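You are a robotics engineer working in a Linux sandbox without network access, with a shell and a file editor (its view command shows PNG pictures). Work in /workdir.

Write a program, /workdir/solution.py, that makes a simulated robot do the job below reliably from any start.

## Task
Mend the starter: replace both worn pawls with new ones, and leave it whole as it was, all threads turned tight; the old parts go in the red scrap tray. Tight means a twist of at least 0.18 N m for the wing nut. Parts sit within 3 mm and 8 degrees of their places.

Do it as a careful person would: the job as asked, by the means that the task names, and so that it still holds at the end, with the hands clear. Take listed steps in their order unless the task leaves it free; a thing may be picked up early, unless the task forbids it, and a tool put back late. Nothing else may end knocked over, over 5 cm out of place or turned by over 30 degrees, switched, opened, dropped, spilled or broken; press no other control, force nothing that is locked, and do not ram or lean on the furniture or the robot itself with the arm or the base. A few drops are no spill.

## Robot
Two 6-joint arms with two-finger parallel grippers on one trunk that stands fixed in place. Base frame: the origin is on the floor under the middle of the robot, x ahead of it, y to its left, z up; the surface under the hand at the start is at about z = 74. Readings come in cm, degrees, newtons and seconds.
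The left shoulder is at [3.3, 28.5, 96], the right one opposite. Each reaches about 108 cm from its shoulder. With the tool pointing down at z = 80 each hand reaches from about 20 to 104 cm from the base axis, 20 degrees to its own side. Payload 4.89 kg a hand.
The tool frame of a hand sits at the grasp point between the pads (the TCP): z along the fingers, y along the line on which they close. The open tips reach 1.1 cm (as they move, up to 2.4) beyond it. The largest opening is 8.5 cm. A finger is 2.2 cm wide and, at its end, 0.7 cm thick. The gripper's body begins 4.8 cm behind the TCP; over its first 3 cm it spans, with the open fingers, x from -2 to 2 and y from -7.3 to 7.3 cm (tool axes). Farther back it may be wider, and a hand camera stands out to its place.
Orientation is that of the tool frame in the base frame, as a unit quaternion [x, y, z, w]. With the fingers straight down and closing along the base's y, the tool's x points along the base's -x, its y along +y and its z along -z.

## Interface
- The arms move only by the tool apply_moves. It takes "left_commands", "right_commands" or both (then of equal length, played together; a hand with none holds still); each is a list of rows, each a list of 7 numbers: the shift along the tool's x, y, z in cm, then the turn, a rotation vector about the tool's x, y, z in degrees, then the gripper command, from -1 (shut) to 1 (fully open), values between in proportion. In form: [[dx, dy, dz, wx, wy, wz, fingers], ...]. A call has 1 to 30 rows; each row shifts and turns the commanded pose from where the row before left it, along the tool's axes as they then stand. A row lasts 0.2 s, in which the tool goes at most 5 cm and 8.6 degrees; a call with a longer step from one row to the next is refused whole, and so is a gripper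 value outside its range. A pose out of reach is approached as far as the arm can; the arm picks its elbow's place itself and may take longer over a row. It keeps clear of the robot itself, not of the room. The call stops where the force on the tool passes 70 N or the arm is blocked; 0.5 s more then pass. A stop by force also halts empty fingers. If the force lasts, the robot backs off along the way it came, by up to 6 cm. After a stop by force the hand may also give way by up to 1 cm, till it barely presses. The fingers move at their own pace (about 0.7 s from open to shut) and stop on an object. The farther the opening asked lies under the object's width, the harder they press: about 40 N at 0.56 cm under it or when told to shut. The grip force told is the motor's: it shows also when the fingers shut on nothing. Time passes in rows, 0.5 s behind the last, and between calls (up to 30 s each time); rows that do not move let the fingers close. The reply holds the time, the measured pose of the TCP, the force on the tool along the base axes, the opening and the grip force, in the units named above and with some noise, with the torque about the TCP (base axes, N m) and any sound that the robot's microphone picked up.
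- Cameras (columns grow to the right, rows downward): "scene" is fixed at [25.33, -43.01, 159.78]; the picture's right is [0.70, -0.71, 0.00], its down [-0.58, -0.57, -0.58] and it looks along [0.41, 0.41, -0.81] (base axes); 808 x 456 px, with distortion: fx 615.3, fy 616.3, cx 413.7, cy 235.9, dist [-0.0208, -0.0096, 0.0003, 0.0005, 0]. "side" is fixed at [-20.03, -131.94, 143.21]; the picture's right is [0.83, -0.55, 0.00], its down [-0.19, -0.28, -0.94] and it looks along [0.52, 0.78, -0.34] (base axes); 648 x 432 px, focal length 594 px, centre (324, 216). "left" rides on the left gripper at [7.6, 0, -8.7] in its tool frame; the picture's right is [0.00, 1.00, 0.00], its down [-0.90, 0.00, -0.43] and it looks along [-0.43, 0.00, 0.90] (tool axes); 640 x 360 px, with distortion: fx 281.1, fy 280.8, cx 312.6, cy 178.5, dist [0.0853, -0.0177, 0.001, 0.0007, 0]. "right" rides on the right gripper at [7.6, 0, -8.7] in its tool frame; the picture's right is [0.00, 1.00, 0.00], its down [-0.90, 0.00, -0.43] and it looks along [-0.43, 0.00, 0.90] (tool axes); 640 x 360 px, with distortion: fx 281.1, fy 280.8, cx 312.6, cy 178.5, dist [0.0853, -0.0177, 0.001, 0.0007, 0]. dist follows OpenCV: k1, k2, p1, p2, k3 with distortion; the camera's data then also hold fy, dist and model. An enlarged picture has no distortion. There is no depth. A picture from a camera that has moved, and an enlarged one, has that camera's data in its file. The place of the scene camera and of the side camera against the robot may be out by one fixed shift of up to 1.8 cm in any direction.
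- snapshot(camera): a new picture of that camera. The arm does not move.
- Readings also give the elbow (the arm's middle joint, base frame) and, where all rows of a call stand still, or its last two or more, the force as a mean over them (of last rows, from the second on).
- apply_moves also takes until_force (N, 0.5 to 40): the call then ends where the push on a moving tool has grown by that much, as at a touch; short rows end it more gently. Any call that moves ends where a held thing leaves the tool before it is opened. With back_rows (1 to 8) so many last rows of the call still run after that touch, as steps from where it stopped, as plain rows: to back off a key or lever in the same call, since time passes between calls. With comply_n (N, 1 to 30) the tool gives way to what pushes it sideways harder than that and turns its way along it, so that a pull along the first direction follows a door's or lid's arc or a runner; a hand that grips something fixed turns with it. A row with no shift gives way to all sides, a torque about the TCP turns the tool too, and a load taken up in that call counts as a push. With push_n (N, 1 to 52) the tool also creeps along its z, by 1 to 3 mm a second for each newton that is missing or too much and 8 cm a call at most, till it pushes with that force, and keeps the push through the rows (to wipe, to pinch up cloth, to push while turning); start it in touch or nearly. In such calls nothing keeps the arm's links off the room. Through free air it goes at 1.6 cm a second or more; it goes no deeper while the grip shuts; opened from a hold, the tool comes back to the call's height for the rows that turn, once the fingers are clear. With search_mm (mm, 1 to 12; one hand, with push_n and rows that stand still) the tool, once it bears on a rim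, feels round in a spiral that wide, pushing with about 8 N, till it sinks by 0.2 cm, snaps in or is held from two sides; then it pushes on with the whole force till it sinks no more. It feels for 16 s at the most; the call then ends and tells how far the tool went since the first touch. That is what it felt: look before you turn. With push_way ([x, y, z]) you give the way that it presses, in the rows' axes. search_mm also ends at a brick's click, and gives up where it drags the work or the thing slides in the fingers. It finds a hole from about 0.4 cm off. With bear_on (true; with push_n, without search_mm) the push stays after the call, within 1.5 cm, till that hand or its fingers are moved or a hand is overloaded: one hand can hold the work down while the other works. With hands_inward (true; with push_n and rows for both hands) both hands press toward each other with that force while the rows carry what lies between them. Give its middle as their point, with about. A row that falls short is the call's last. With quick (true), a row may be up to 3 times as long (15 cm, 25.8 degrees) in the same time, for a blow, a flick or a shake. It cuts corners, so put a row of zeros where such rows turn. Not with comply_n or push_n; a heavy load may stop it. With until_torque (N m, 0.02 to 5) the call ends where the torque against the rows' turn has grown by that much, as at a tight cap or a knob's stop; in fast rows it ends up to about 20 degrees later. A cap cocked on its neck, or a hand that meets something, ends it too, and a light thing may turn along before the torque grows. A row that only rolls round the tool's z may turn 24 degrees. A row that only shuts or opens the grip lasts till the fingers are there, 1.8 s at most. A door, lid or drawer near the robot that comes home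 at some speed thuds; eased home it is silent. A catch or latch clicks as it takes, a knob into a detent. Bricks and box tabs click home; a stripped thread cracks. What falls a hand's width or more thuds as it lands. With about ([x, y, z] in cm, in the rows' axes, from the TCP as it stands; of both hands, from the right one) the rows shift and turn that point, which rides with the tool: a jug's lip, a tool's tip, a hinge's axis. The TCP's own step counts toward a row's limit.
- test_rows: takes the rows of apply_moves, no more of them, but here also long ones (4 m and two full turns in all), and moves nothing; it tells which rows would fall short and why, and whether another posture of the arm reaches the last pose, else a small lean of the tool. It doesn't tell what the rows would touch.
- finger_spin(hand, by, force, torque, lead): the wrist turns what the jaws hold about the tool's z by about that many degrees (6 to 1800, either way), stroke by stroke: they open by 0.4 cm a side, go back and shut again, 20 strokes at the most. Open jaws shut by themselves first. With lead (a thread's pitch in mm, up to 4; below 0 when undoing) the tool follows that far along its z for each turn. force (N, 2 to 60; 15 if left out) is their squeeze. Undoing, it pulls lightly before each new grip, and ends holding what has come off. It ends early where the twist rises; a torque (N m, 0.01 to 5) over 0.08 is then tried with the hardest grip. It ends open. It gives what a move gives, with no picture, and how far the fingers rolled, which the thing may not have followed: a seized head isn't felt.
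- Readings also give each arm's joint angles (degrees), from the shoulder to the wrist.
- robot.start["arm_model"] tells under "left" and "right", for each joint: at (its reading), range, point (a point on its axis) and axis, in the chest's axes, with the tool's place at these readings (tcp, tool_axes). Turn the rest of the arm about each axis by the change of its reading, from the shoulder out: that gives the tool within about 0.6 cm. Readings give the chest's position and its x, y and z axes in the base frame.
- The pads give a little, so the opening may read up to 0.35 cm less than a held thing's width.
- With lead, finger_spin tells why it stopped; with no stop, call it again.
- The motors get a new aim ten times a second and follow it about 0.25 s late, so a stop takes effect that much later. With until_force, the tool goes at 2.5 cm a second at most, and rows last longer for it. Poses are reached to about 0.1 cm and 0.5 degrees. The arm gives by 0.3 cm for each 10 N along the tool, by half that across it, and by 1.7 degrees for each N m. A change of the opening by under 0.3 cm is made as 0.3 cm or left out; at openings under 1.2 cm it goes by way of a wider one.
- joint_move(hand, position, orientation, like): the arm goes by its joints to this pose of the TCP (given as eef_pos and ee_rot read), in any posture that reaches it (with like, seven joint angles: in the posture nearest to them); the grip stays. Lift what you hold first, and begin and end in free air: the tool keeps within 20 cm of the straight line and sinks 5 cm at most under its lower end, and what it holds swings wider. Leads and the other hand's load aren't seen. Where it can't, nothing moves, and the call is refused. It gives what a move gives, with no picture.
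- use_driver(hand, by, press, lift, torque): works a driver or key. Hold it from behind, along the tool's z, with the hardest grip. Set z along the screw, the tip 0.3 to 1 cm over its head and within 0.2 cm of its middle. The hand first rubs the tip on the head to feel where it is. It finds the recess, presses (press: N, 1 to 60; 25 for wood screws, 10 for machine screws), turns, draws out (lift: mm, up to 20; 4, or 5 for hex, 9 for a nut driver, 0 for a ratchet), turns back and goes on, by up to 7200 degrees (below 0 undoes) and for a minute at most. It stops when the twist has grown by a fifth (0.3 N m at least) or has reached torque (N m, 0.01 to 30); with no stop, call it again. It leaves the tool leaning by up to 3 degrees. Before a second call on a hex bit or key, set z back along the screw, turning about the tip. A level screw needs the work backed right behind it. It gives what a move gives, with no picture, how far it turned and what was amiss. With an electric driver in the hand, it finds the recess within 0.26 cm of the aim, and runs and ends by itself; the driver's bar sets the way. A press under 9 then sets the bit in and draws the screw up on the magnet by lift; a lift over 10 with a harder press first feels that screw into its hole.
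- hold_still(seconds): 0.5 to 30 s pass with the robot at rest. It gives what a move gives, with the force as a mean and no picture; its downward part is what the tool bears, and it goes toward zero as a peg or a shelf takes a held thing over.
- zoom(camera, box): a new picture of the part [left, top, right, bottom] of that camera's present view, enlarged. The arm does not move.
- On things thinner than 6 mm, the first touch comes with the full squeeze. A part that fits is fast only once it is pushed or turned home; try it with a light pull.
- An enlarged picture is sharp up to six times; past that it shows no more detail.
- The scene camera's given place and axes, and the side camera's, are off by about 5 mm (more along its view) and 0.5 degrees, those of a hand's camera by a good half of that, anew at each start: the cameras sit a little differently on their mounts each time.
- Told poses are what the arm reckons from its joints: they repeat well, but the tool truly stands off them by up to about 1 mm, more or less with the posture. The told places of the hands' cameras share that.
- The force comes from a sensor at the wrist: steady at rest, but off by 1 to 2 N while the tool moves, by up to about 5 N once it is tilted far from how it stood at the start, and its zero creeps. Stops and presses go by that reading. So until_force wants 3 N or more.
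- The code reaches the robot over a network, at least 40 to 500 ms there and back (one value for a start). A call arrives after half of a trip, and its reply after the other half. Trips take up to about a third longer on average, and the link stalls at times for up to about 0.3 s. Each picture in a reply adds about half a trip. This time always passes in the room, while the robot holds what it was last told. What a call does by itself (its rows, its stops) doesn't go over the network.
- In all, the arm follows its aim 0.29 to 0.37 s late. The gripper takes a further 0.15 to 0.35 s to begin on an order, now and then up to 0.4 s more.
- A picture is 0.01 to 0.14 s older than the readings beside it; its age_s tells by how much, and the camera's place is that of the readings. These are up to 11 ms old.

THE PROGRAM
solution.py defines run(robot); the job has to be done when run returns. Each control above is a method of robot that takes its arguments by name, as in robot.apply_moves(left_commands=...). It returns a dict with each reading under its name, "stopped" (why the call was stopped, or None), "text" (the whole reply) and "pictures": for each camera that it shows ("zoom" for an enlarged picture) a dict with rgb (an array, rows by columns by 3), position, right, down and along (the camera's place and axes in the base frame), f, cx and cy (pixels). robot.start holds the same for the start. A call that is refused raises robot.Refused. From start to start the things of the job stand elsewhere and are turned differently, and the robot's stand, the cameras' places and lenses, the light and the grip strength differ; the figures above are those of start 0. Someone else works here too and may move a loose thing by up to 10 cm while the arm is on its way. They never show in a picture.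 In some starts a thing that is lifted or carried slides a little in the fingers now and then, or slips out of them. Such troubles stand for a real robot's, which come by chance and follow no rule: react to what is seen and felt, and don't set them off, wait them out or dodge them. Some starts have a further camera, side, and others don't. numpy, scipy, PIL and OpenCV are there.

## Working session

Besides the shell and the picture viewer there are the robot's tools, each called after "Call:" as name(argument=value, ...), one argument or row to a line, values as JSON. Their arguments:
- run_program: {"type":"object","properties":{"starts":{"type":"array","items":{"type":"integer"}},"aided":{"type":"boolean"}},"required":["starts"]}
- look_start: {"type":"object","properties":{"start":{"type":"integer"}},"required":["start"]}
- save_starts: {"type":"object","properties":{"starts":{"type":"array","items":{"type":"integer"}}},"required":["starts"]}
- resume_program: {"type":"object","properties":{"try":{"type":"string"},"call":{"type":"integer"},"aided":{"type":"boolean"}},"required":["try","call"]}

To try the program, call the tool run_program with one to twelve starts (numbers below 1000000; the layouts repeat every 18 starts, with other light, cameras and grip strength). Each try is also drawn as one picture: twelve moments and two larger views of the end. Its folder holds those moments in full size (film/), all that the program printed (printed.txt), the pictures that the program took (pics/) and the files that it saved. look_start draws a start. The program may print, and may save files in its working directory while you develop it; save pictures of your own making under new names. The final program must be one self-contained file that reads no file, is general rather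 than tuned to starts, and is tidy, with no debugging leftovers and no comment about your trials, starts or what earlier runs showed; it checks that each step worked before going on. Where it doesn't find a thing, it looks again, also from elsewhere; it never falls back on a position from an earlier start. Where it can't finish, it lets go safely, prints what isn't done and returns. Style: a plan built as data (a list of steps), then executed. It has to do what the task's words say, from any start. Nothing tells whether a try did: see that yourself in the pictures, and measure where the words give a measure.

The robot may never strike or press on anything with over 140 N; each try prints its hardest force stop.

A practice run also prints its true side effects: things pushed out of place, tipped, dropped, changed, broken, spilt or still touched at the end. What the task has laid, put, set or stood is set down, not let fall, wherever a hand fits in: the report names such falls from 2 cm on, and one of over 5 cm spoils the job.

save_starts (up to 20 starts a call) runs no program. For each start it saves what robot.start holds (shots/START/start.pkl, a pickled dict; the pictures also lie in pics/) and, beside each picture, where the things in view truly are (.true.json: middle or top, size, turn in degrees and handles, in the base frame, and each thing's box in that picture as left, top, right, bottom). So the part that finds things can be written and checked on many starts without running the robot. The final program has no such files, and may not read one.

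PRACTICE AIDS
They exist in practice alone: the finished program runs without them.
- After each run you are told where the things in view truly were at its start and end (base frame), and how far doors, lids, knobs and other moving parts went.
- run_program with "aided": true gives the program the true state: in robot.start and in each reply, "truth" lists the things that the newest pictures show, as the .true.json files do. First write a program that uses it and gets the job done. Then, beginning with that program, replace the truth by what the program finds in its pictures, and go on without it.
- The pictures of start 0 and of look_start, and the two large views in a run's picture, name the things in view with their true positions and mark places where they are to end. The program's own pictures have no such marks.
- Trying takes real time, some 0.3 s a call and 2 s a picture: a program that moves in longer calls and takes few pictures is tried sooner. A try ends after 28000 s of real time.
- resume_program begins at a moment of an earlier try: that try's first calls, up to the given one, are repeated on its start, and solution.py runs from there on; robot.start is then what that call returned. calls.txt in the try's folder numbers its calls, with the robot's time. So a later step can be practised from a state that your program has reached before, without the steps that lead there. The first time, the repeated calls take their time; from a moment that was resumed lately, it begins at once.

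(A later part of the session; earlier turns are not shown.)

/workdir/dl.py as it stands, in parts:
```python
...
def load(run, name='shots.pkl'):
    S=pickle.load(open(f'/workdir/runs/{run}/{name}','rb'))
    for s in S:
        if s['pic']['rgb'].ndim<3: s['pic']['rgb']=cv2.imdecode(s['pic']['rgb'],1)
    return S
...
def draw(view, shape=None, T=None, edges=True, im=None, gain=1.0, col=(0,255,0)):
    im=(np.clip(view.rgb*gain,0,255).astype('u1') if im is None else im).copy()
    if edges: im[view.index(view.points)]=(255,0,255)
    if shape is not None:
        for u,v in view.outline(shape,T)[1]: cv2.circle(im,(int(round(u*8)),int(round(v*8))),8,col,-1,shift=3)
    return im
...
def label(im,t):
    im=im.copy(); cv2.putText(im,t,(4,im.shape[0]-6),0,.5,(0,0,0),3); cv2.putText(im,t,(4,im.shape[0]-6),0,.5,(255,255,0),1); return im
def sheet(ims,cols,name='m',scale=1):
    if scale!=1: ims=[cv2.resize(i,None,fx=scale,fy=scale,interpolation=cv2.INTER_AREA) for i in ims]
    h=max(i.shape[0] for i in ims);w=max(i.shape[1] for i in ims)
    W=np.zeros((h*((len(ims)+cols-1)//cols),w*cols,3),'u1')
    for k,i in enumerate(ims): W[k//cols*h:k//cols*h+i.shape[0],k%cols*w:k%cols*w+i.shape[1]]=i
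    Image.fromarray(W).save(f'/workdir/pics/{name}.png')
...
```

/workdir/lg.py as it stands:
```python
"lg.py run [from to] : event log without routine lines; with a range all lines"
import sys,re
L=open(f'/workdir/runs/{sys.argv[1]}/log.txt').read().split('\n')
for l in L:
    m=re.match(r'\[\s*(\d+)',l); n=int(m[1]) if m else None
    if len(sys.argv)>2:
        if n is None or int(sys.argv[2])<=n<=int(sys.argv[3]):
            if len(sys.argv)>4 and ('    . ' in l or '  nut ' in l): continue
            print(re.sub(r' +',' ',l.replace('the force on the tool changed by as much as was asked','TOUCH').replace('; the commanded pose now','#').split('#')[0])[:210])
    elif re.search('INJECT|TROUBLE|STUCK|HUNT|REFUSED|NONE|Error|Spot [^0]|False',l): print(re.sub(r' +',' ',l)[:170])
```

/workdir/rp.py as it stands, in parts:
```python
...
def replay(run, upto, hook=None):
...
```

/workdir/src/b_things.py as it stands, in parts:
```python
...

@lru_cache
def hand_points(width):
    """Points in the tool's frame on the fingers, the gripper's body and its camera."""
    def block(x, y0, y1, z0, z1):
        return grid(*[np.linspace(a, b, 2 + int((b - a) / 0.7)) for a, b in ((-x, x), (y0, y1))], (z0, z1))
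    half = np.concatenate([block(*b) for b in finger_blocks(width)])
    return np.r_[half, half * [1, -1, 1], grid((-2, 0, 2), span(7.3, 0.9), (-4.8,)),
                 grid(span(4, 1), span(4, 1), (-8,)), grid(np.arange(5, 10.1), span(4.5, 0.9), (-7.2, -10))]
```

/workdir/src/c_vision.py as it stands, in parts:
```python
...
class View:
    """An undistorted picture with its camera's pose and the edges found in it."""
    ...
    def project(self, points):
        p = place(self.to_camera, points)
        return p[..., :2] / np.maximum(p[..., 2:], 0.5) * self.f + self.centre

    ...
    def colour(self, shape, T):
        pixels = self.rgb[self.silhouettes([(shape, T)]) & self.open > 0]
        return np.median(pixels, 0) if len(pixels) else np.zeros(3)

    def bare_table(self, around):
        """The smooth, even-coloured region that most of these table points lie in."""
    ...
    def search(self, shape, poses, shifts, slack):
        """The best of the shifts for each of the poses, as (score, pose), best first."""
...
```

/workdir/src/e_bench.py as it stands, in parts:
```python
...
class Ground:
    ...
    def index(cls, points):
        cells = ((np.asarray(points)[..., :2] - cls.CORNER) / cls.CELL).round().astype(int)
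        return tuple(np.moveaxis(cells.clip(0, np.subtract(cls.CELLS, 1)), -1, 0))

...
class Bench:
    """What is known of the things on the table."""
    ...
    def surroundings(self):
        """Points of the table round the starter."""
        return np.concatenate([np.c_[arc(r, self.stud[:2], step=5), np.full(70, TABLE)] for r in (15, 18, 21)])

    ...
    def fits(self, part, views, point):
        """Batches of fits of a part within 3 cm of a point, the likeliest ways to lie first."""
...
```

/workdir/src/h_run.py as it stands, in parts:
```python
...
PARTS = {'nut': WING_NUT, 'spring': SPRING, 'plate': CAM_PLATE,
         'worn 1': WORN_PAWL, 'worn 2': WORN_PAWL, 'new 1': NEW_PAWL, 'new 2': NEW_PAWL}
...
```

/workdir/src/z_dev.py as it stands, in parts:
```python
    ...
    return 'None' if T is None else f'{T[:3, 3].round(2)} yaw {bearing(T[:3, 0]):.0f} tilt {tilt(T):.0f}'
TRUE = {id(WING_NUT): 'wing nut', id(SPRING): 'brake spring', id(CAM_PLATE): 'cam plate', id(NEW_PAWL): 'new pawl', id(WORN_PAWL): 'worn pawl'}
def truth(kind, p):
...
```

```bash
cd /workdir; python lg.py 014_start17 326 375 x | cut -c1-190; echo; python lg.py 014_start7 228 250 x | cut -c1-190
```

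```text
[330 675] TROUBLE it slipped out of the fingers
[337 685] identify wing nut 2 at [69.6 4.8 78.8] 0.77 [66.76 4.62 76.11] yaw 53 tilt 0 | true [66.7, 4.6, 76.2] yaw 54.0 tilt 0 err [ 0.06 0.02 -0.09]
[341 692] identify wing nut 2 at [66.8 4.6 76.1] 0.84 [66.79 4.64 76.1 ] yaw 53 tilt 0 | true [66.7, 4.6, 76.2] yaw 54.0 tilt 0 err [ 0.09 0.04 -0.1 ]
[341 692] CHOOSE left NONE
[347 708] identify wing nut 2 at [66.8 4.6 76.1] 0.84 [66.74 4.67 76.13] yaw 53 tilt 0 | true [66.7, 4.6, 76.2] yaw 54.0 tilt 0 err [ 0.04 0.07 -0.07]
[347 708] CHOOSE right Spot 0 w 1.5 2.2 tool [66.08 4.04 77.8 ] [53.11 -0. ] held [-0.9 -0. 1.66] False
[355 726] lowered -0.08
[362 742] identify wing nut 2 at [60. 4.5 74.9] 0.83 [60.01 4.42 74.99] yaw 60 tilt 0 | true [60.0, 4.4, 75.0] yaw 60.0 tilt 0 err [ 0.01 0.02 -0.01]
[362 742] CHOOSE left Seat w 1.5 2.6 tool [60. 4.42 76.65] [59.89 -0. ] held [-0. -0. 1.66] True
[368 755] held was [-0. -0. 1.66] yaw 180 tilt 180
[369 755] ingrasp 0.79
[369 755] ingrasp 0.87
[369 755] held [-0.04 -0. 1.66] yaw -180 tilt 180 lean 0 | true [75.5, 5.0, 85.1] yaw 101.0 tilt 1 err [-0.02 0.09 -0.05]
[371 759] lowered -0.07


[233 451] identify worn pawl 2 at [101.8 15.4 75.2] 0.52 [100.57 15.58 75.06] yaw 6 tilt 90 | true [102.2, 15.3, 74.9] yaw 267.0 tilt 0 err [-1.63 0.28 0.16]
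[233 451] HUNT worn pawl [101.82 15.37 75.19]
[237 457] identify worn pawl 1 at [95.6 -6.6 74.6] 0.25 [93.68 -9.12 75.6 ] yaw -78 tilt 81 | true [102.2, 15.3, 74.9] yaw 267.0 tilt 0 err [ -8.52 -24.42 0.7 ]
[238 457] identify worn pawl 1 at [101.8 15.4 75. ] 0.99 [101.98 15.31 74.95] yaw -93 tilt 0 | true [102.2, 15.3, 74.9] yaw 267.0 tilt 0 err [-0.22 0.01 0.05]
[242 465] identify worn pawl 2 at [102. 15.3 74.9] 0.41 [101.29 15.3 74.94] yaw 111 tilt 0 | true [102.2, 15.3, 74.9] yaw 267.0 tilt 0 err [-0.91 0. 0.04]
[246 472] identify worn pawl 1 at [ 85.5 -26. 74.6] 0 None | true [102.2, 15.3, 74.9] yaw 267.0 tilt 0 err [-16.71 -41.3 -0.3 ]
[247 472] identify worn pawl 1 at [90. 1.3 74.6] 0.69 [92.73 -0.15 75.68] yaw 0 tilt 90 | true [99.2, 16.5, 74.9] yaw -87.0 tilt 0 err [ -6.47 -16.65 0.78]
[248 472] identify worn pawl 1 at [70.6 -8.4 74.6] 0 None | true [99.2, 16.5, 74.9] yaw -87.0 tilt 0 err [-28.63 -24.93 -0.3 ]
[249 472] identify worn pawl 1 at [77.1 -5.8 74.6] 0.6 [76.78 -4.54 75.61] yaw 90 tilt 90 | true [99.2, 16.5, 74.9] yaw -87.0 tilt 0 err [-22.42 -21.04 0.71]
[250 472] identify worn pawl 1 at [96.8 15.4 75. ] 0.72 [98.2 15.99 76.05] yaw -90 tilt 180 | true [99.2, 16.5, 74.9] yaw -87.0 tilt 0 err [-1. -0.51 1.15]
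```

```bash
cd /workdir; cat > sc.py <<'E'
import re,glob,sys,collections,numpy as np
D=collections.defaultdict(list)
for r in sys.argv[1:]:
  for f in glob.glob(f'runs/{r}_*/log.txt'):
    for l in open(f):
        m=re.search(r'^\[ *(\d+).*identify (.*) (\d) at \[.*?\] ([\d.]+) \[(.*?)\] yaw (\S+) tilt (\S+) \| true .* tilt (\S+) err \[(.*)\]',l)
        if m:
            e=np.linalg.norm(list(map(float,m[9].split()))); ok=e<0.3 and (m[8]=='None' or abs(float(m[7])-float(m[8]))<15 or 'spring' in m[2] and abs(180-float(m[7])-float(m[8]))<15)
            D[m[2],m[3],ok].append((float(m[4]),f.split('/')[1].replace('_start','/')+':'+m[1],round(e,1)))
for k in sorted(D):
    v=sorted(D[k],reverse=not k[2]); print(k[0],k[1],'TRUE ' if k[2] else 'false',len(v),'med',v[len(v)//2][0],' '.join(f'{a}({b}'+('' if k[2] else f',{c}')+')' for a,b,c in v[:5]))
E
python sc.py 012 013 014; python lg.py 014_start15 1 45 x | grep -v sides | cut -c1-170;  python lg.py 014_start7 250 260 x | cut -c1-170
```

```text
brake spring 2 TRUE  102 med 0.96 0.71(013/4:131) 0.71(014/17:320) 0.72(013/10:133) 0.77(013/10:291) 0.77(013/2:133)
cam plate 1 false 1 med 0.89 0.89(014/13:166,0.9)
cam plate 1 TRUE  1 med 0.94 0.94(014/12:266)
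cam plate 2 false 2 med 0.03 0.13(014/13:163,7.4) 0.03(014/12:262,8.9)
cam plate 2 TRUE  93 med 0.81 0.67(014/15:387) 0.67(014/17:300) 0.68(013/3:182) 0.68(013/3:275) 0.69(013/2:150)
new pawl 1 false 45 med 0.4 0.99(012/0:20,0.4) 0.91(014/15:47,1.6) 0.67(014/15:331,9.8) 0.61(014/15:32,27.4) 0.58(014/15:327,3.6)
new pawl 1 TRUE  45 med 0.91 0.83(013/11:17) 0.84(013/14:17) 0.85(014/12:21) 0.86(013/10:17) 0.86(014/4:17)
new pawl 2 false 5 med 0.29 0.61(014/15:240,0.3) 0.42(014/15:336,11.2) 0.29(014/15:316,7.0) 0.07(014/13:237,11.1) 0.05(014/15:295,20.8)
new pawl 2 TRUE  126 med 0.96 0.8(013/1:214) 0.88(014/15:291) 0.89(014/15:366) 0.9(014/15:346) 0.9(014/17:257)
wing nut 1 false 4 med 0.25 0.77(013/14:329,0.3) 0.31(013/14:336,13.3) 0.25(013/14:333,11.4) 0.2(013/14:330,28.6)
wing nut 1 TRUE  2 med 0.79 0.79(013/7:389) 0.79(014/13:342)
wing nut 2 false 3 med 0.48 0.58(014/5:40,0.3) 0.48(013/4:391,0.5) 0.08(013/14:325,5.5)
wing nut 2 TRUE  120 med 0.88 0.76(014/13:346) 0.77(014/17:337) 0.78(013/14:340) 0.82(014/17:154) 0.82(014/9:474)
worn pawl 1 false 5 med 0.69 0.88(014/7:251,2.8) 0.72(014/7:250,1.6) 0.69(014/7:247,17.9) 0.6(014/7:249,30.8) 0.25(014/7:237,25.9)
worn pawl 1 TRUE  1 med 0.99 0.99(014/7:238)
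worn pawl 2 false 6 med 0.52 0.93(013/7:248,0.1) 0.67(014/7:259,1.6) 0.57(014/7:267,1.0) 0.52(014/7:233,1.7) 0.49(014/7:263,0.8)
worn pawl 2 TRUE  96 med 0.91 0.73(014/17:217) 0.79(013/1:195) 0.79(013/7:198) 0.79(014/7:198) 0.8(013/1:174)
[ 3 2] calibrated right True [ 7.57 0.01 -8.3 ]
[ 3 2] ===== check the left camera
[ 6 3] calibrated left True [ 7.76 0.22 -8.38]
[ 6 3] ===== find the starter
[ 9 8] fixture 0.76 [65.46 9.91 74. ] yaw 0 tilt 0
[ 10 8] starter [65.45 9.91 74. ] yaw -0 tilt 0
[ 10 8] ===== find the scrap tray
[ 13 25] fixture 0.87 [70.63 36.42 74. ] yaw 106 tilt 0
[ 14 25] tray [70.66 36.52 74. ] yaw 106 tilt 0
[ 14 25] ===== find the new pawls
[ 17 28] identify new pawl 1 at [ 55.8 -14.1 74.6] 0.88 [ 55.66 -14.32 74.55] yaw -32 tilt 0 | true [55.7, -14.2, 74.5] yaw -31.0 tilt 0 err [-0.04 -0.12 0.05]
[ 18 28] identify new pawl 1 at [76. 7. 74.6] 0.35 [73.59 7.56 75.68] yaw 77 tilt 90 | true [76.1, 1.2, 74.5] yaw 82.0 tilt 0 err [-2.51 6.36 1.18]
[ 19 28] identify new pawl 1 at [73.3 27.8 74.6] 0.13 [70.6 26.88 74.58] yaw 19 tilt 90 | true [76.1, 1.2, 74.5] yaw 82.0 tilt 0 err [-5.5 25.68 0.08]
[ 23 40] identify new pawl 1 at [71.2 -0.3 74.6] 0.44 [70.92 -1.17 74.51] yaw 7 tilt 90 | true [76.1, 1.2, 74.5] yaw 82.0 tilt 0 err [-5.18 -2.37 0.01]
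[ 24 40] identify new pawl 1 at [71.4 27.3 74.6] 0.51 [74.04 26.09 74.58] yaw 39 tilt 90 | true [76.1, 1.2, 74.5] yaw 82.0 tilt 0 err [-2.06 24.89 0.08]
[ 27 46] identify new pawl 1 at [70.6 2. 74.6] 0.42 [69.99 5.12 78.71] yaw 46 tilt 90 | true [76.1, 1.2, 74.5] yaw 82.0 tilt 0 err [-6.11 3.92 4.21]
[ 28 46] identify new pawl 1 at [73.1 27.4 74.6] 0.18 [71.75 26.39 74.51] yaw -174 tilt 90 | true [76.1, 1.2, 74.5] yaw 82.0 tilt 0 err [-4.350e+00 2.519e+01 1.000e-02]
[ 31 53] identify new pawl 1 at [76.4 0.7 74.6] 0 None | true [76.1, 1.2, 74.5] yaw 82.0 tilt 0 err [ 0.26 -0.48 0.1 ]
[ 32 53] identify new pawl 1 at [62.9 24. 74.6] 0.61 [65.64 26.5 74.51] yaw -141 tilt 90 | true [76.1, 1.2, 74.5] yaw 82.0 tilt 0 err [-1.046e+01 2.530e+01 1.000e-02]
[ 33 53] identify new pawl 1 at [55.4 7.3 74.6] 0.36 [56.04 9.44 74.58] yaw 82 tilt 90 | true [76.1, 1.2, 74.5] yaw 82.0 tilt 0 err [-20.06 8.24 0.08]
[ 34 53] identify new pawl 1 at [78.9 13.2 74.6] 0 None | true [76.1, 1.2, 74.5] yaw 82.0 tilt 0 err [ 2.83 12.02 0.1 ]
[ 38 64] identify new pawl 1 at [77.4 7.5 74.6] 0.3 [75.11 8.32 75.65] yaw -121 tilt 180 | true [76.1, 1.2, 74.5] yaw 82.0 tilt 0 err [-0.99 7.12 1.15]
[ 39 64] identify new pawl 1 at [72.7 27.6 74.6] 0.23 [70.2 26.82 74.58] yaw -177 tilt 90 | true [76.1, 1.2, 74.5] yaw 82.0 tilt 0 err [-5.9 25.62 0.08]
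[ 42 70] identify new pawl 1 at [76. 5.9 74.6] 0.28 [74.93 8.89 74.55] yaw 109 tilt 0 | true [76.1, 1.2, 74.5] yaw 82.0 tilt 0 err [-1.17 7.69 0.05]
[ 45 75] identify new pawl 1 at [56.5 14.2 74.6] 0.51 [57.88 11.27 78.33] yaw 87 tilt 166 | true [76.1, 1.2, 74.5] yaw 82.0 tilt 0 err [-18.22 10.07 3.83]

[250 472] identify worn pawl 1 at [96.8 15.4 75. ] 0.72 [98.2 15.99 76.05] yaw -90 tilt 180 | true [99.2, 16.5, 74.9] yaw -87.0 tilt 0 err [-1. -0.51 1.15]
[251 472] identify worn pawl 1 at [101.8 20.4 75. ] 0.88 [103.81 17.54 74.98] yaw 29 tilt 90 | true [102.2, 15.3, 74.9] yaw 267.0 tilt 0 err [1.61 2.24 0.08]
[255 487] identify worn pawl 2 at [103.8 17.5 75. ] 0.96 [102.06 15.32 74.92] yaw -94 tilt 0 | true [102.2, 15.3, 74.9] yaw 267.0 tilt 0 err [-0.14 0.02 0.02]
[259 492] identify worn pawl 2 at [102.1 15.3 74.9] 0.67 [100.54 15.55 74.91] yaw -174 tilt 90 | true [99.2, 16.5, 74.9] yaw -87.0 tilt 0 err [ 1.34 -0.95 0.01]
```

```bash
cd /workdir; cat > t14.py <<'E'
import rp, dl, numpy as np, cv2
from dl import *
G,job,r=rp.replay('014_start15',48)
V=dict(G['views']); b=job.bench
ims=[]
for n in (16,22,26,30,37,41):
    v=V.get(n)
    if v is None: print(n, list(V)); continue
    t=v.bare_table(b.surroundings()); im=v.rgb.copy(); 
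    e=cv2.morphologyEx(t,cv2.MORPH_GRADIENT,np.ones((2,2)))>0; im[e]=(0,255,0)
    u,w=v.project((76.1,1.2,74.5)).astype(int); u=np.clip(u,80,v.size[0]-80); w=np.clip(w,60,v.size[1]-60)
    ims.append(label(cv2.resize(im[w-60:w+60,u-80:u+80],None,fx=2.5,fy=2.5),str(n)))
for n in (31,47): ims.append(label(cv2.resize(draw(V[n],edges=False),(400,225)),str(n)))
sheet(ims,4)
print(V[16].size)
E
python t14.py
```

```text
calls 48 time 81.0 cpu 31
[640 358]
```

View /workdir/pics/m.png

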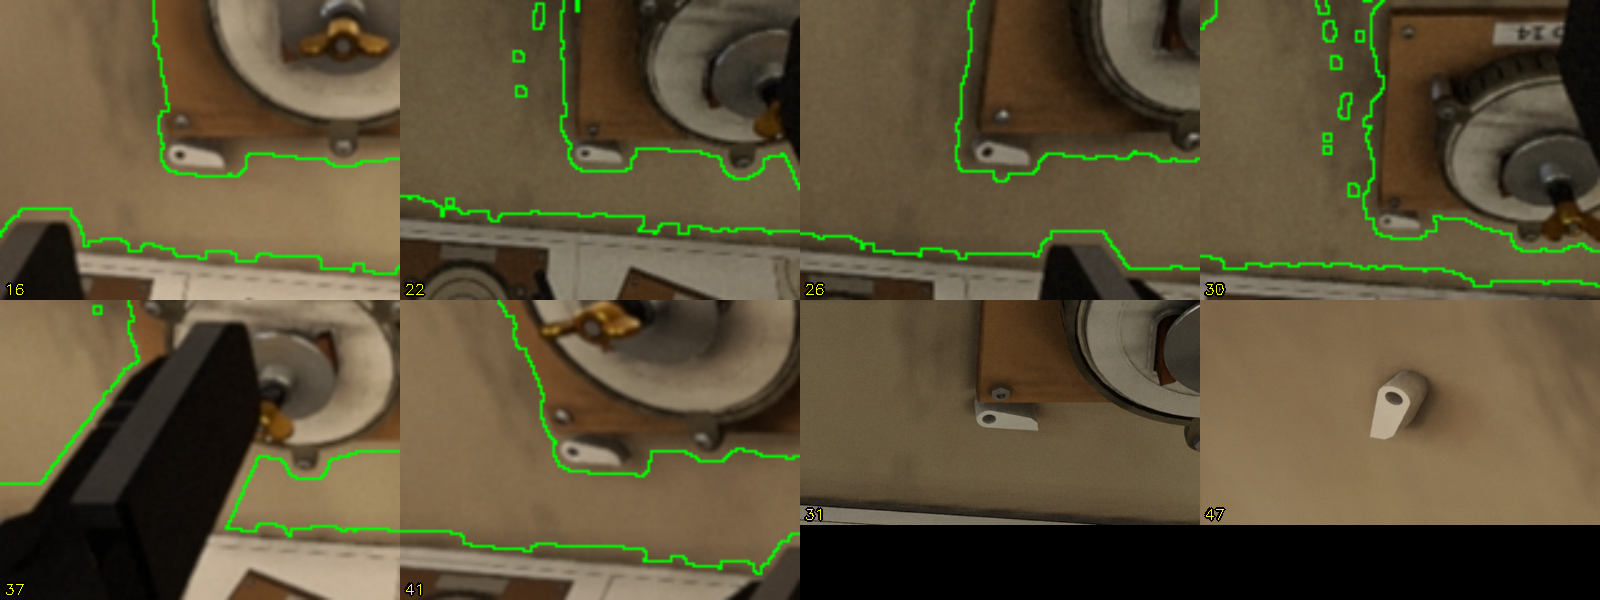

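```bash
cd /workdir; cat > t14.py <<'E'
import rp, dl, numpy as np, cv2, pickle
from dl import *
def hook(G):
    def bef(b,part,views,p):
        if G['DEV']['n']==31:
            v=views[-1]; print('open',v.open.mean(),'pts',len(v.points),v.f,v.centre)
            for batch in b.fits(part,views,p):
                print([(round(s,2),T[:3,3].round(1),v.colour(part.kind.shape,T)) for s,T in batch[:2]])
            print([(v.project(c).min(0),v.project(c).max(0)) for c in v.blinds])
    G['spy'](G['Bench'],'identify',before=bef)
G,job,r=rp.replay('014_start15',32,hook)
E
python t14.py
```

```text
open 0.9740223463687151 pts 7856 1723.8 [ 105.9 -701.4]
[(np.float64(0.74), array([76.2,  1.1, 74.5]), array([84., 64., 51.])), (np.float64(0.74), array([76.2,  1.1, 74.5]), array([84., 64., 51.]))]
[(np.float64(0.67), array([74.7,  0.9, 75.6]), array([84., 63., 50.])), (np.float64(0.67), array([74.7,  0.9, 75.6]), array([84., 64., 50.]))]
[(np.float64(0.64), array([76.2,  1.1, 74.5]), array([84., 64., 51.])), (np.float64(0.64), array([76.2,  1.1, 74.5]), array([84., 64., 51.]))]
[(np.float64(0.63), array([74.8,  0.9, 75.6]), array([84., 63., 50.])), (np.float64(0.62), array([74.8,  0.9, 75.6]), array([84., 64., 50.]))]
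[(array([ 706.566, -430.234]), array([1183.898,  338.853])), (array([-974.414, -429.158]), array([-496.237,  340.271])), (array([ 865.278, -298.789]), array([1291.82 ,  294.438])), (array([-1082.216,  -297.476]), array([-655.053,  296.08 ])), (array([920.756, -15.64 ]), array([1808.266,  907.306])), (array([-1599.335,   -13.916]), array([-710.344,  909.302])), (array([1036.067,  202.328]), array([2343.111,  972.187])), (array([-2134.674,   204.846]), array([-825.452,  974.413]))]
calls 32 time 53.2 cpu 21
```

```bash
cd /workdir; python lg.py 014_start5 28 46 x | cut -c1-170; grep -E "^\[ (3[0-9]|4[0-6]) .*  nut" runs/014_start5/log.txt | cut -c1-170; cat > ds.py <<'E'
"ds.py RUN : replay and store every identify call (without pixels) in runs/RUN/ident.pkl"
import rp, sys, pickle, copy, glob, numpy as np
run=sys.argv[1]; out=[]
def hook(G):
    names={id(G[k]):k for k in ('WING_NUT','SPRING','CAM_PLATE','NEW_PAWL','WORN_PAWL')}
    def tag(r,*a,**k): r.n=G['DEV']['n']
    G['spy'](G['Arm'],'look',tag)
    def after(r,b,part,views,p):
        out.append(dict(n=G['DEV']['n'],name=next(k for k,v in b.parts.items() if v is part),kind=names[id(part.kind)],point=p.copy(),result=r,
            views=[dict(n=v.n,pic={k:x for k,x in v.picture.items() if k!='rgb'},camera=v.camera,blinds=v.blinds) for v in views],
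            bench=dict(starter=b.starter,reel=b.reel,tray=b.tray,poses={k:None if v.pose is None else v.pose.copy() for k,v in b.parts.items()}),
            truth=G['DEV']['truth'],colour=None if r[1] is None else views[-1].colour(part.kind.shape,r[1])))
    G['spy'](G['Bench'],'identify',after)
G,job,r=rp.replay(run,10000,hook)
pickle.dump(out,open(f'runs/{run}/ident.pkl','wb')); print(run,len(out),r.n)
E
export OMP_NUM_THREADS=1; ls runs | grep ^014 | xargs -P2 -n1 python ds.py 2>&1 | grep ^014; ls runs/014_start5/pics | head -5
```

```text
[ 32 63] ===== find the stud
[ 36 71] starter [80.44 9.95 74. ] yaw -0 tilt 0
[ 36 71] ===== take off the wing nut
[ 40 76] identify wing nut 2 at [80.4 10. 83.2] 0.58 [80.38 9.88 83.48] yaw 90 tilt 0 | true [80.5, 10.0, 83.2] yaw -90.0 tilt 0 err [-0.12 -0.12 0.28]

[ 36    71]   nut 0.91 [80.44  9.95 83.28] yaw 90 tilt 0 | true [80.5, 10.0, 83.2] yaw -90.0 tilt 0 err [-0.06 -0.05  0.08]
[ 40    76]   nut 0.58 [80.38  9.88 83.48] yaw 90 tilt 0 | true [80.5, 10.0, 83.2] yaw -90.0 tilt 0 err [-0.12 -0.12  0.28]
[ 44    85]   nut 0.85 [80.48  9.96 83.24] yaw 90 tilt 0 | true [80.5, 10.0, 83.2] yaw -90.0 tilt 0 err [-0.02 -0.04  0.04]
014_start12 26 408
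014_start13 34 481
014_start16 26 398
014_start15 65 529
014_start17 28 456
014_start4 24 418
014_start5 24 414
014_start8 26 392
014_start7 40 477
014_start9 32 476
000_left.json
000_left.png
000_right.json
000_right.png
000_scene.json
```

```bash
cd /workdir; cat >> dl.py <<'E'
def ident(pattern):
    out=[]
    for f in sorted(glob.glob(f'/workdir/runs/{pattern}/ident.pkl')):
        for d in pickle.load(open(f,'rb')): d['run']=f.split('/')[-2]; out.append(d)
    return out
def views_of(d):
    return [View({**v['pic'],'rgb':np.array(Image.open(glob.glob(f"/workdir/runs/{d['run']}/pics/{v['n']:03d}_zoom.png")[0]).convert('RGB'))},v['camera'],v['blinds']) for v in d['views']]
def bench_of(d):
    b=Bench(PARTS); b.starter,b.reel,b.tray=(d['bench'][k] for k in ('starter','reel','tray'))
    for k,T in d['bench']['poses'].items(): b.parts[k].pose=T
    return b
TRUE={'WING_NUT':'wing nut','SPRING':'brake spring','CAM_PLATE':'cam plate','NEW_PAWL':'new pawl','WORN_PAWL':'worn pawl'}
def error(d,T):
    c=[t['centre'] for t in d['truth'] if t['name']==TRUE[d['kind']] and 'centre' in t]
    return 99 if T is None or not c else norm(np.array(c)-T[:3,3],axis=1).min()
E
ls runs/014_start5/pics | sed -n '9,14p'; cat > t15.py <<'E'
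from dl import *
D=ident('014_*')
for kind in TRUE:
    for ok in (True,False):
        C=np.array([d['colour'] for d in D if d['kind']==kind and d['colour'] is not None and (error(d,d['result'][1])<0.4)==ok and d['result'][0]>0.5])
        if len(C): print(kind,ok,len(C),'r',np.percentile(C[:,0],[0,50,100]),'r/g',np.percentile(C[:,0]/C[:,1],[0,50,100]).round(2),'b/r',np.percentile(C[:,2]/C[:,0],[0,50,100]).round(2))
print([(d['n'],d['colour']) for d in D if d['kind']=='WORN_PAWL' and d['run']=='014_start7' and d['n']>230])
ims=[]
for run,n in (('014_start5',40),('014_start15',387),('014_start17',300),('014_start7',233)):
    d=next(d for d in D if d['run']==run and d['n']==n)
    for v in views_of(d): ims.append(label(draw(v,globals()[d['kind']].shape,d['result'][1],gain=1.5),f"{run} {n} {d['result'][0]:.2f}"))
sheet(ims,4,scale=0.7)
E
python t15.py
```

```text
002_zoom.json
002_zoom.png
003_zoom.json
003_zoom.png
005_zoom.json
005_zoom.png
WING_NUT True 58 r [ 42.   66.5 105.5] r/g [1.25 1.58 1.89] b/r [0.08 0.14 0.26]
SPRING True 40 r [ 5.  12.5 31. ] r/g [0.88 1.09 1.29] b/r [0.62 0.85 1.16]
SPRING False 2 r [ 9.  12.5 16. ] r/g [1.   1.07 1.14] b/r [0.75 0.82 0.89]
CAM_PLATE True 42 r [ 57.   80.5 171. ] r/g [0.93 1.05 1.16] b/r [0.71 0.84 1.  ]
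CAM_PLATE False 1 r [157. 157. 157.] r/g [1.01 1.01 1.01] b/r [0.96 0.96 0.96]
NEW_PAWL True 77 r [ 93. 163. 238.] r/g [0.92 1.03 1.16] b/r [0.67 0.87 1.04]
NEW_PAWL False 9 r [ 45. 107. 175.] r/g [1.12 1.24 1.29] b/r [0.49 0.55 0.74]
WORN_PAWL True 43 r [34. 52. 80.] r/g [1.43 1.76 2.  ] b/r [0.2  0.29 0.4 ]
WORN_PAWL False 7 r [ 33.  47. 138.] r/g [1.37 1.52 2.03] b/r [0.32 0.47 0.66]
[(233, array([44., 29., 27.])), (237, array([42., 29., 17.])), (238, array([59., 32., 18.])), (242, array([103.,  30.,  20.])), (246, None), (247, array([135.,  96.,  57.])), (248, None), (249, array([138., 101.,  65.])), (250, array([63., 31., 20.])), (251, array([33., 19., 17.])), (255, array([73., 38., 22.])), (259, array([47., 31., 31.])), (263, array([82., 23., 15.])), (267, array([38., 20., 13.]))]Traceback (most recent call last):
  File "/workdir/t15.py", line 11, in <module>
    for v in views_of(d): ims.append(label(draw(v,globals()[d['kind']].shape,d['result'][1],gain=1.5),f"{run} {n} {d['result'][0]:.2f}"))
             ~~~~~~~~^^^
  File "/workdir/dl.py", line 53, in views_of
    return [View({**v['pic'],'rgb':np.array(Image.open(glob.glob(f"/workdir/runs/{d['run']}/pics/{v['n']:03d}_zoom.png")[0]).convert('RGB'))},v['camera'],v['blinds']) for v in d['views']]
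                                                       ~~~~~~~~~~~~~~~~~~~~~~~~~~~~~~~~~~~~~~~~~~~~~~~~~~~~~~~~~~~~~~~~~^^^
IndexError: list index out of range
```

View /workdir/pics/m.png

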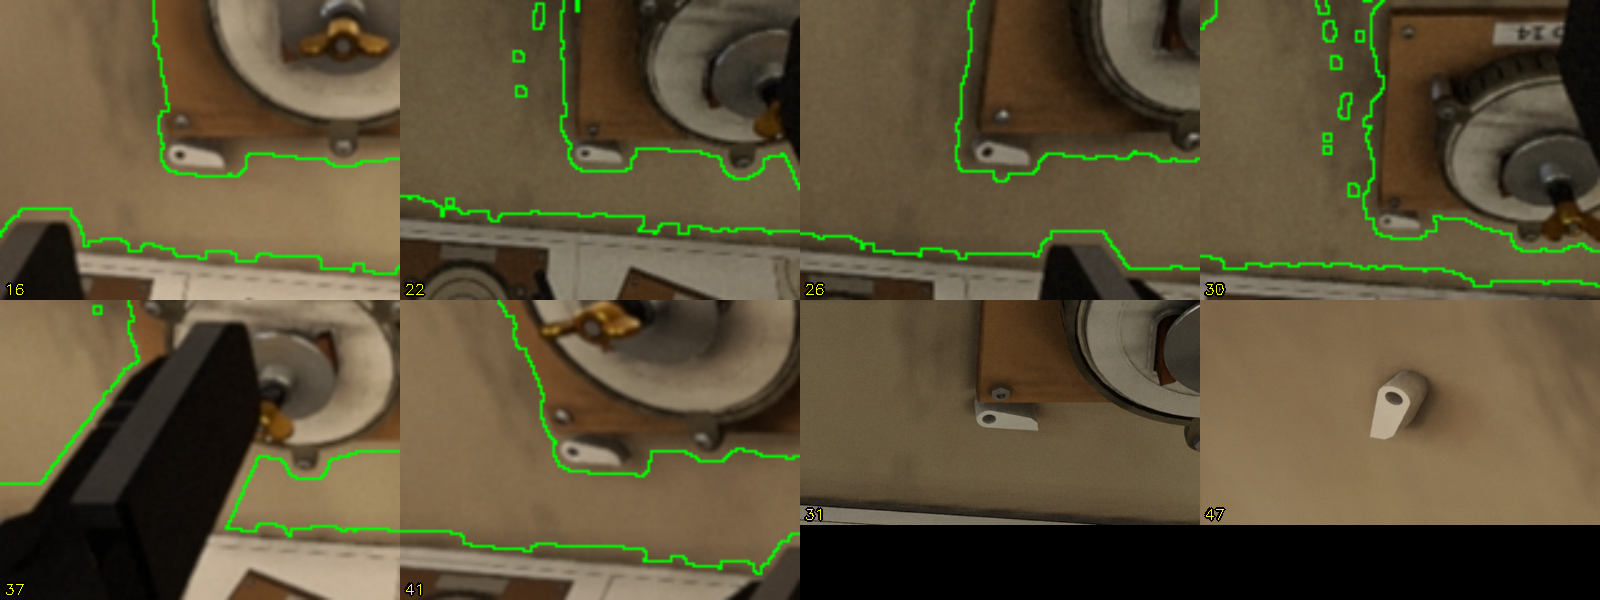

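```bash
cd /workdir; ls runs/014_start5/pics | grep zoom.png | head -24 | tr '\n' ' '; head -12 runs/014_start5/calls.txt | cut -c1-80; python - <<'E'
import pickle
st,calls=pickle.load(open('runs/014_start5/calls.pkl','rb'))
print([k+1 for k,c in enumerate(calls) if c[0]=='zoom'][:24])
E
```

```text
002_zoom.png 003_zoom.png 005_zoom.png 006_zoom.png 010_zoom.png 011_zoom.png 016_zoom.png 017_zoom.png 020_zoom.png 021_zoom.png 022_zoom.png 026_zoom.png 029_zoom.png 031_zoom.png 035_zoom.png 038_zoom.png 040_zoom.png 043_zoom.png 045_zoom.png 048_zoom.png 050_zoom.png 055_zoom.png 063_zoom.png 071_zoom.png 1 0.9 s apply_moves
2 1.2 s zoom
3 1.5 s zoom
4 2.8 s apply_moves
5 3.0 s zoom
6 3.3 s zoom
7 5.8 s apply_moves
8 8.2 s apply_moves
9 8.4 s zoom
10 16.3 s zoom
11 21.5 s apply_moves
12 26.2 s apply_moves
[2, 3, 5, 6, 9, 10, 13, 14, 16, 17, 18, 21, 23, 25, 28, 30, 32, 34, 36, 38, 40, 44, 50, 56]
```

```bash
cd /workdir; python - <<'E'
s=open('dl.py').read()
a=s.index('def views_of'); b=s.index('def bench_of')
s=s[:a]+'''@lru_cache
def zooms(run):
    st,calls=pickle.load(open(f'/workdir/runs/{run}/calls.pkl','rb')); calls=[c for c in calls if not isinstance(c[2],str)]
    files=sorted(glob.glob(f'/workdir/runs/{run}/pics/*_zoom.png'),key=lambda f:int(f.split('/')[-1].split('_')[0]))
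    return dict(zip([k+1 for k,c in enumerate(calls) if c[0]=='zoom'],files))
def views_of(d):
    return [View({**v['pic'],'rgb':np.array(Image.open(zooms(d['run'])[v['n']]).convert('RGB'))},v['camera'],v['blinds']) for v in d['views']]
'''+s[b:]
open('dl.py','w').write(s)
E
python t15.py >/dev/null
```

```text
(no output)
```

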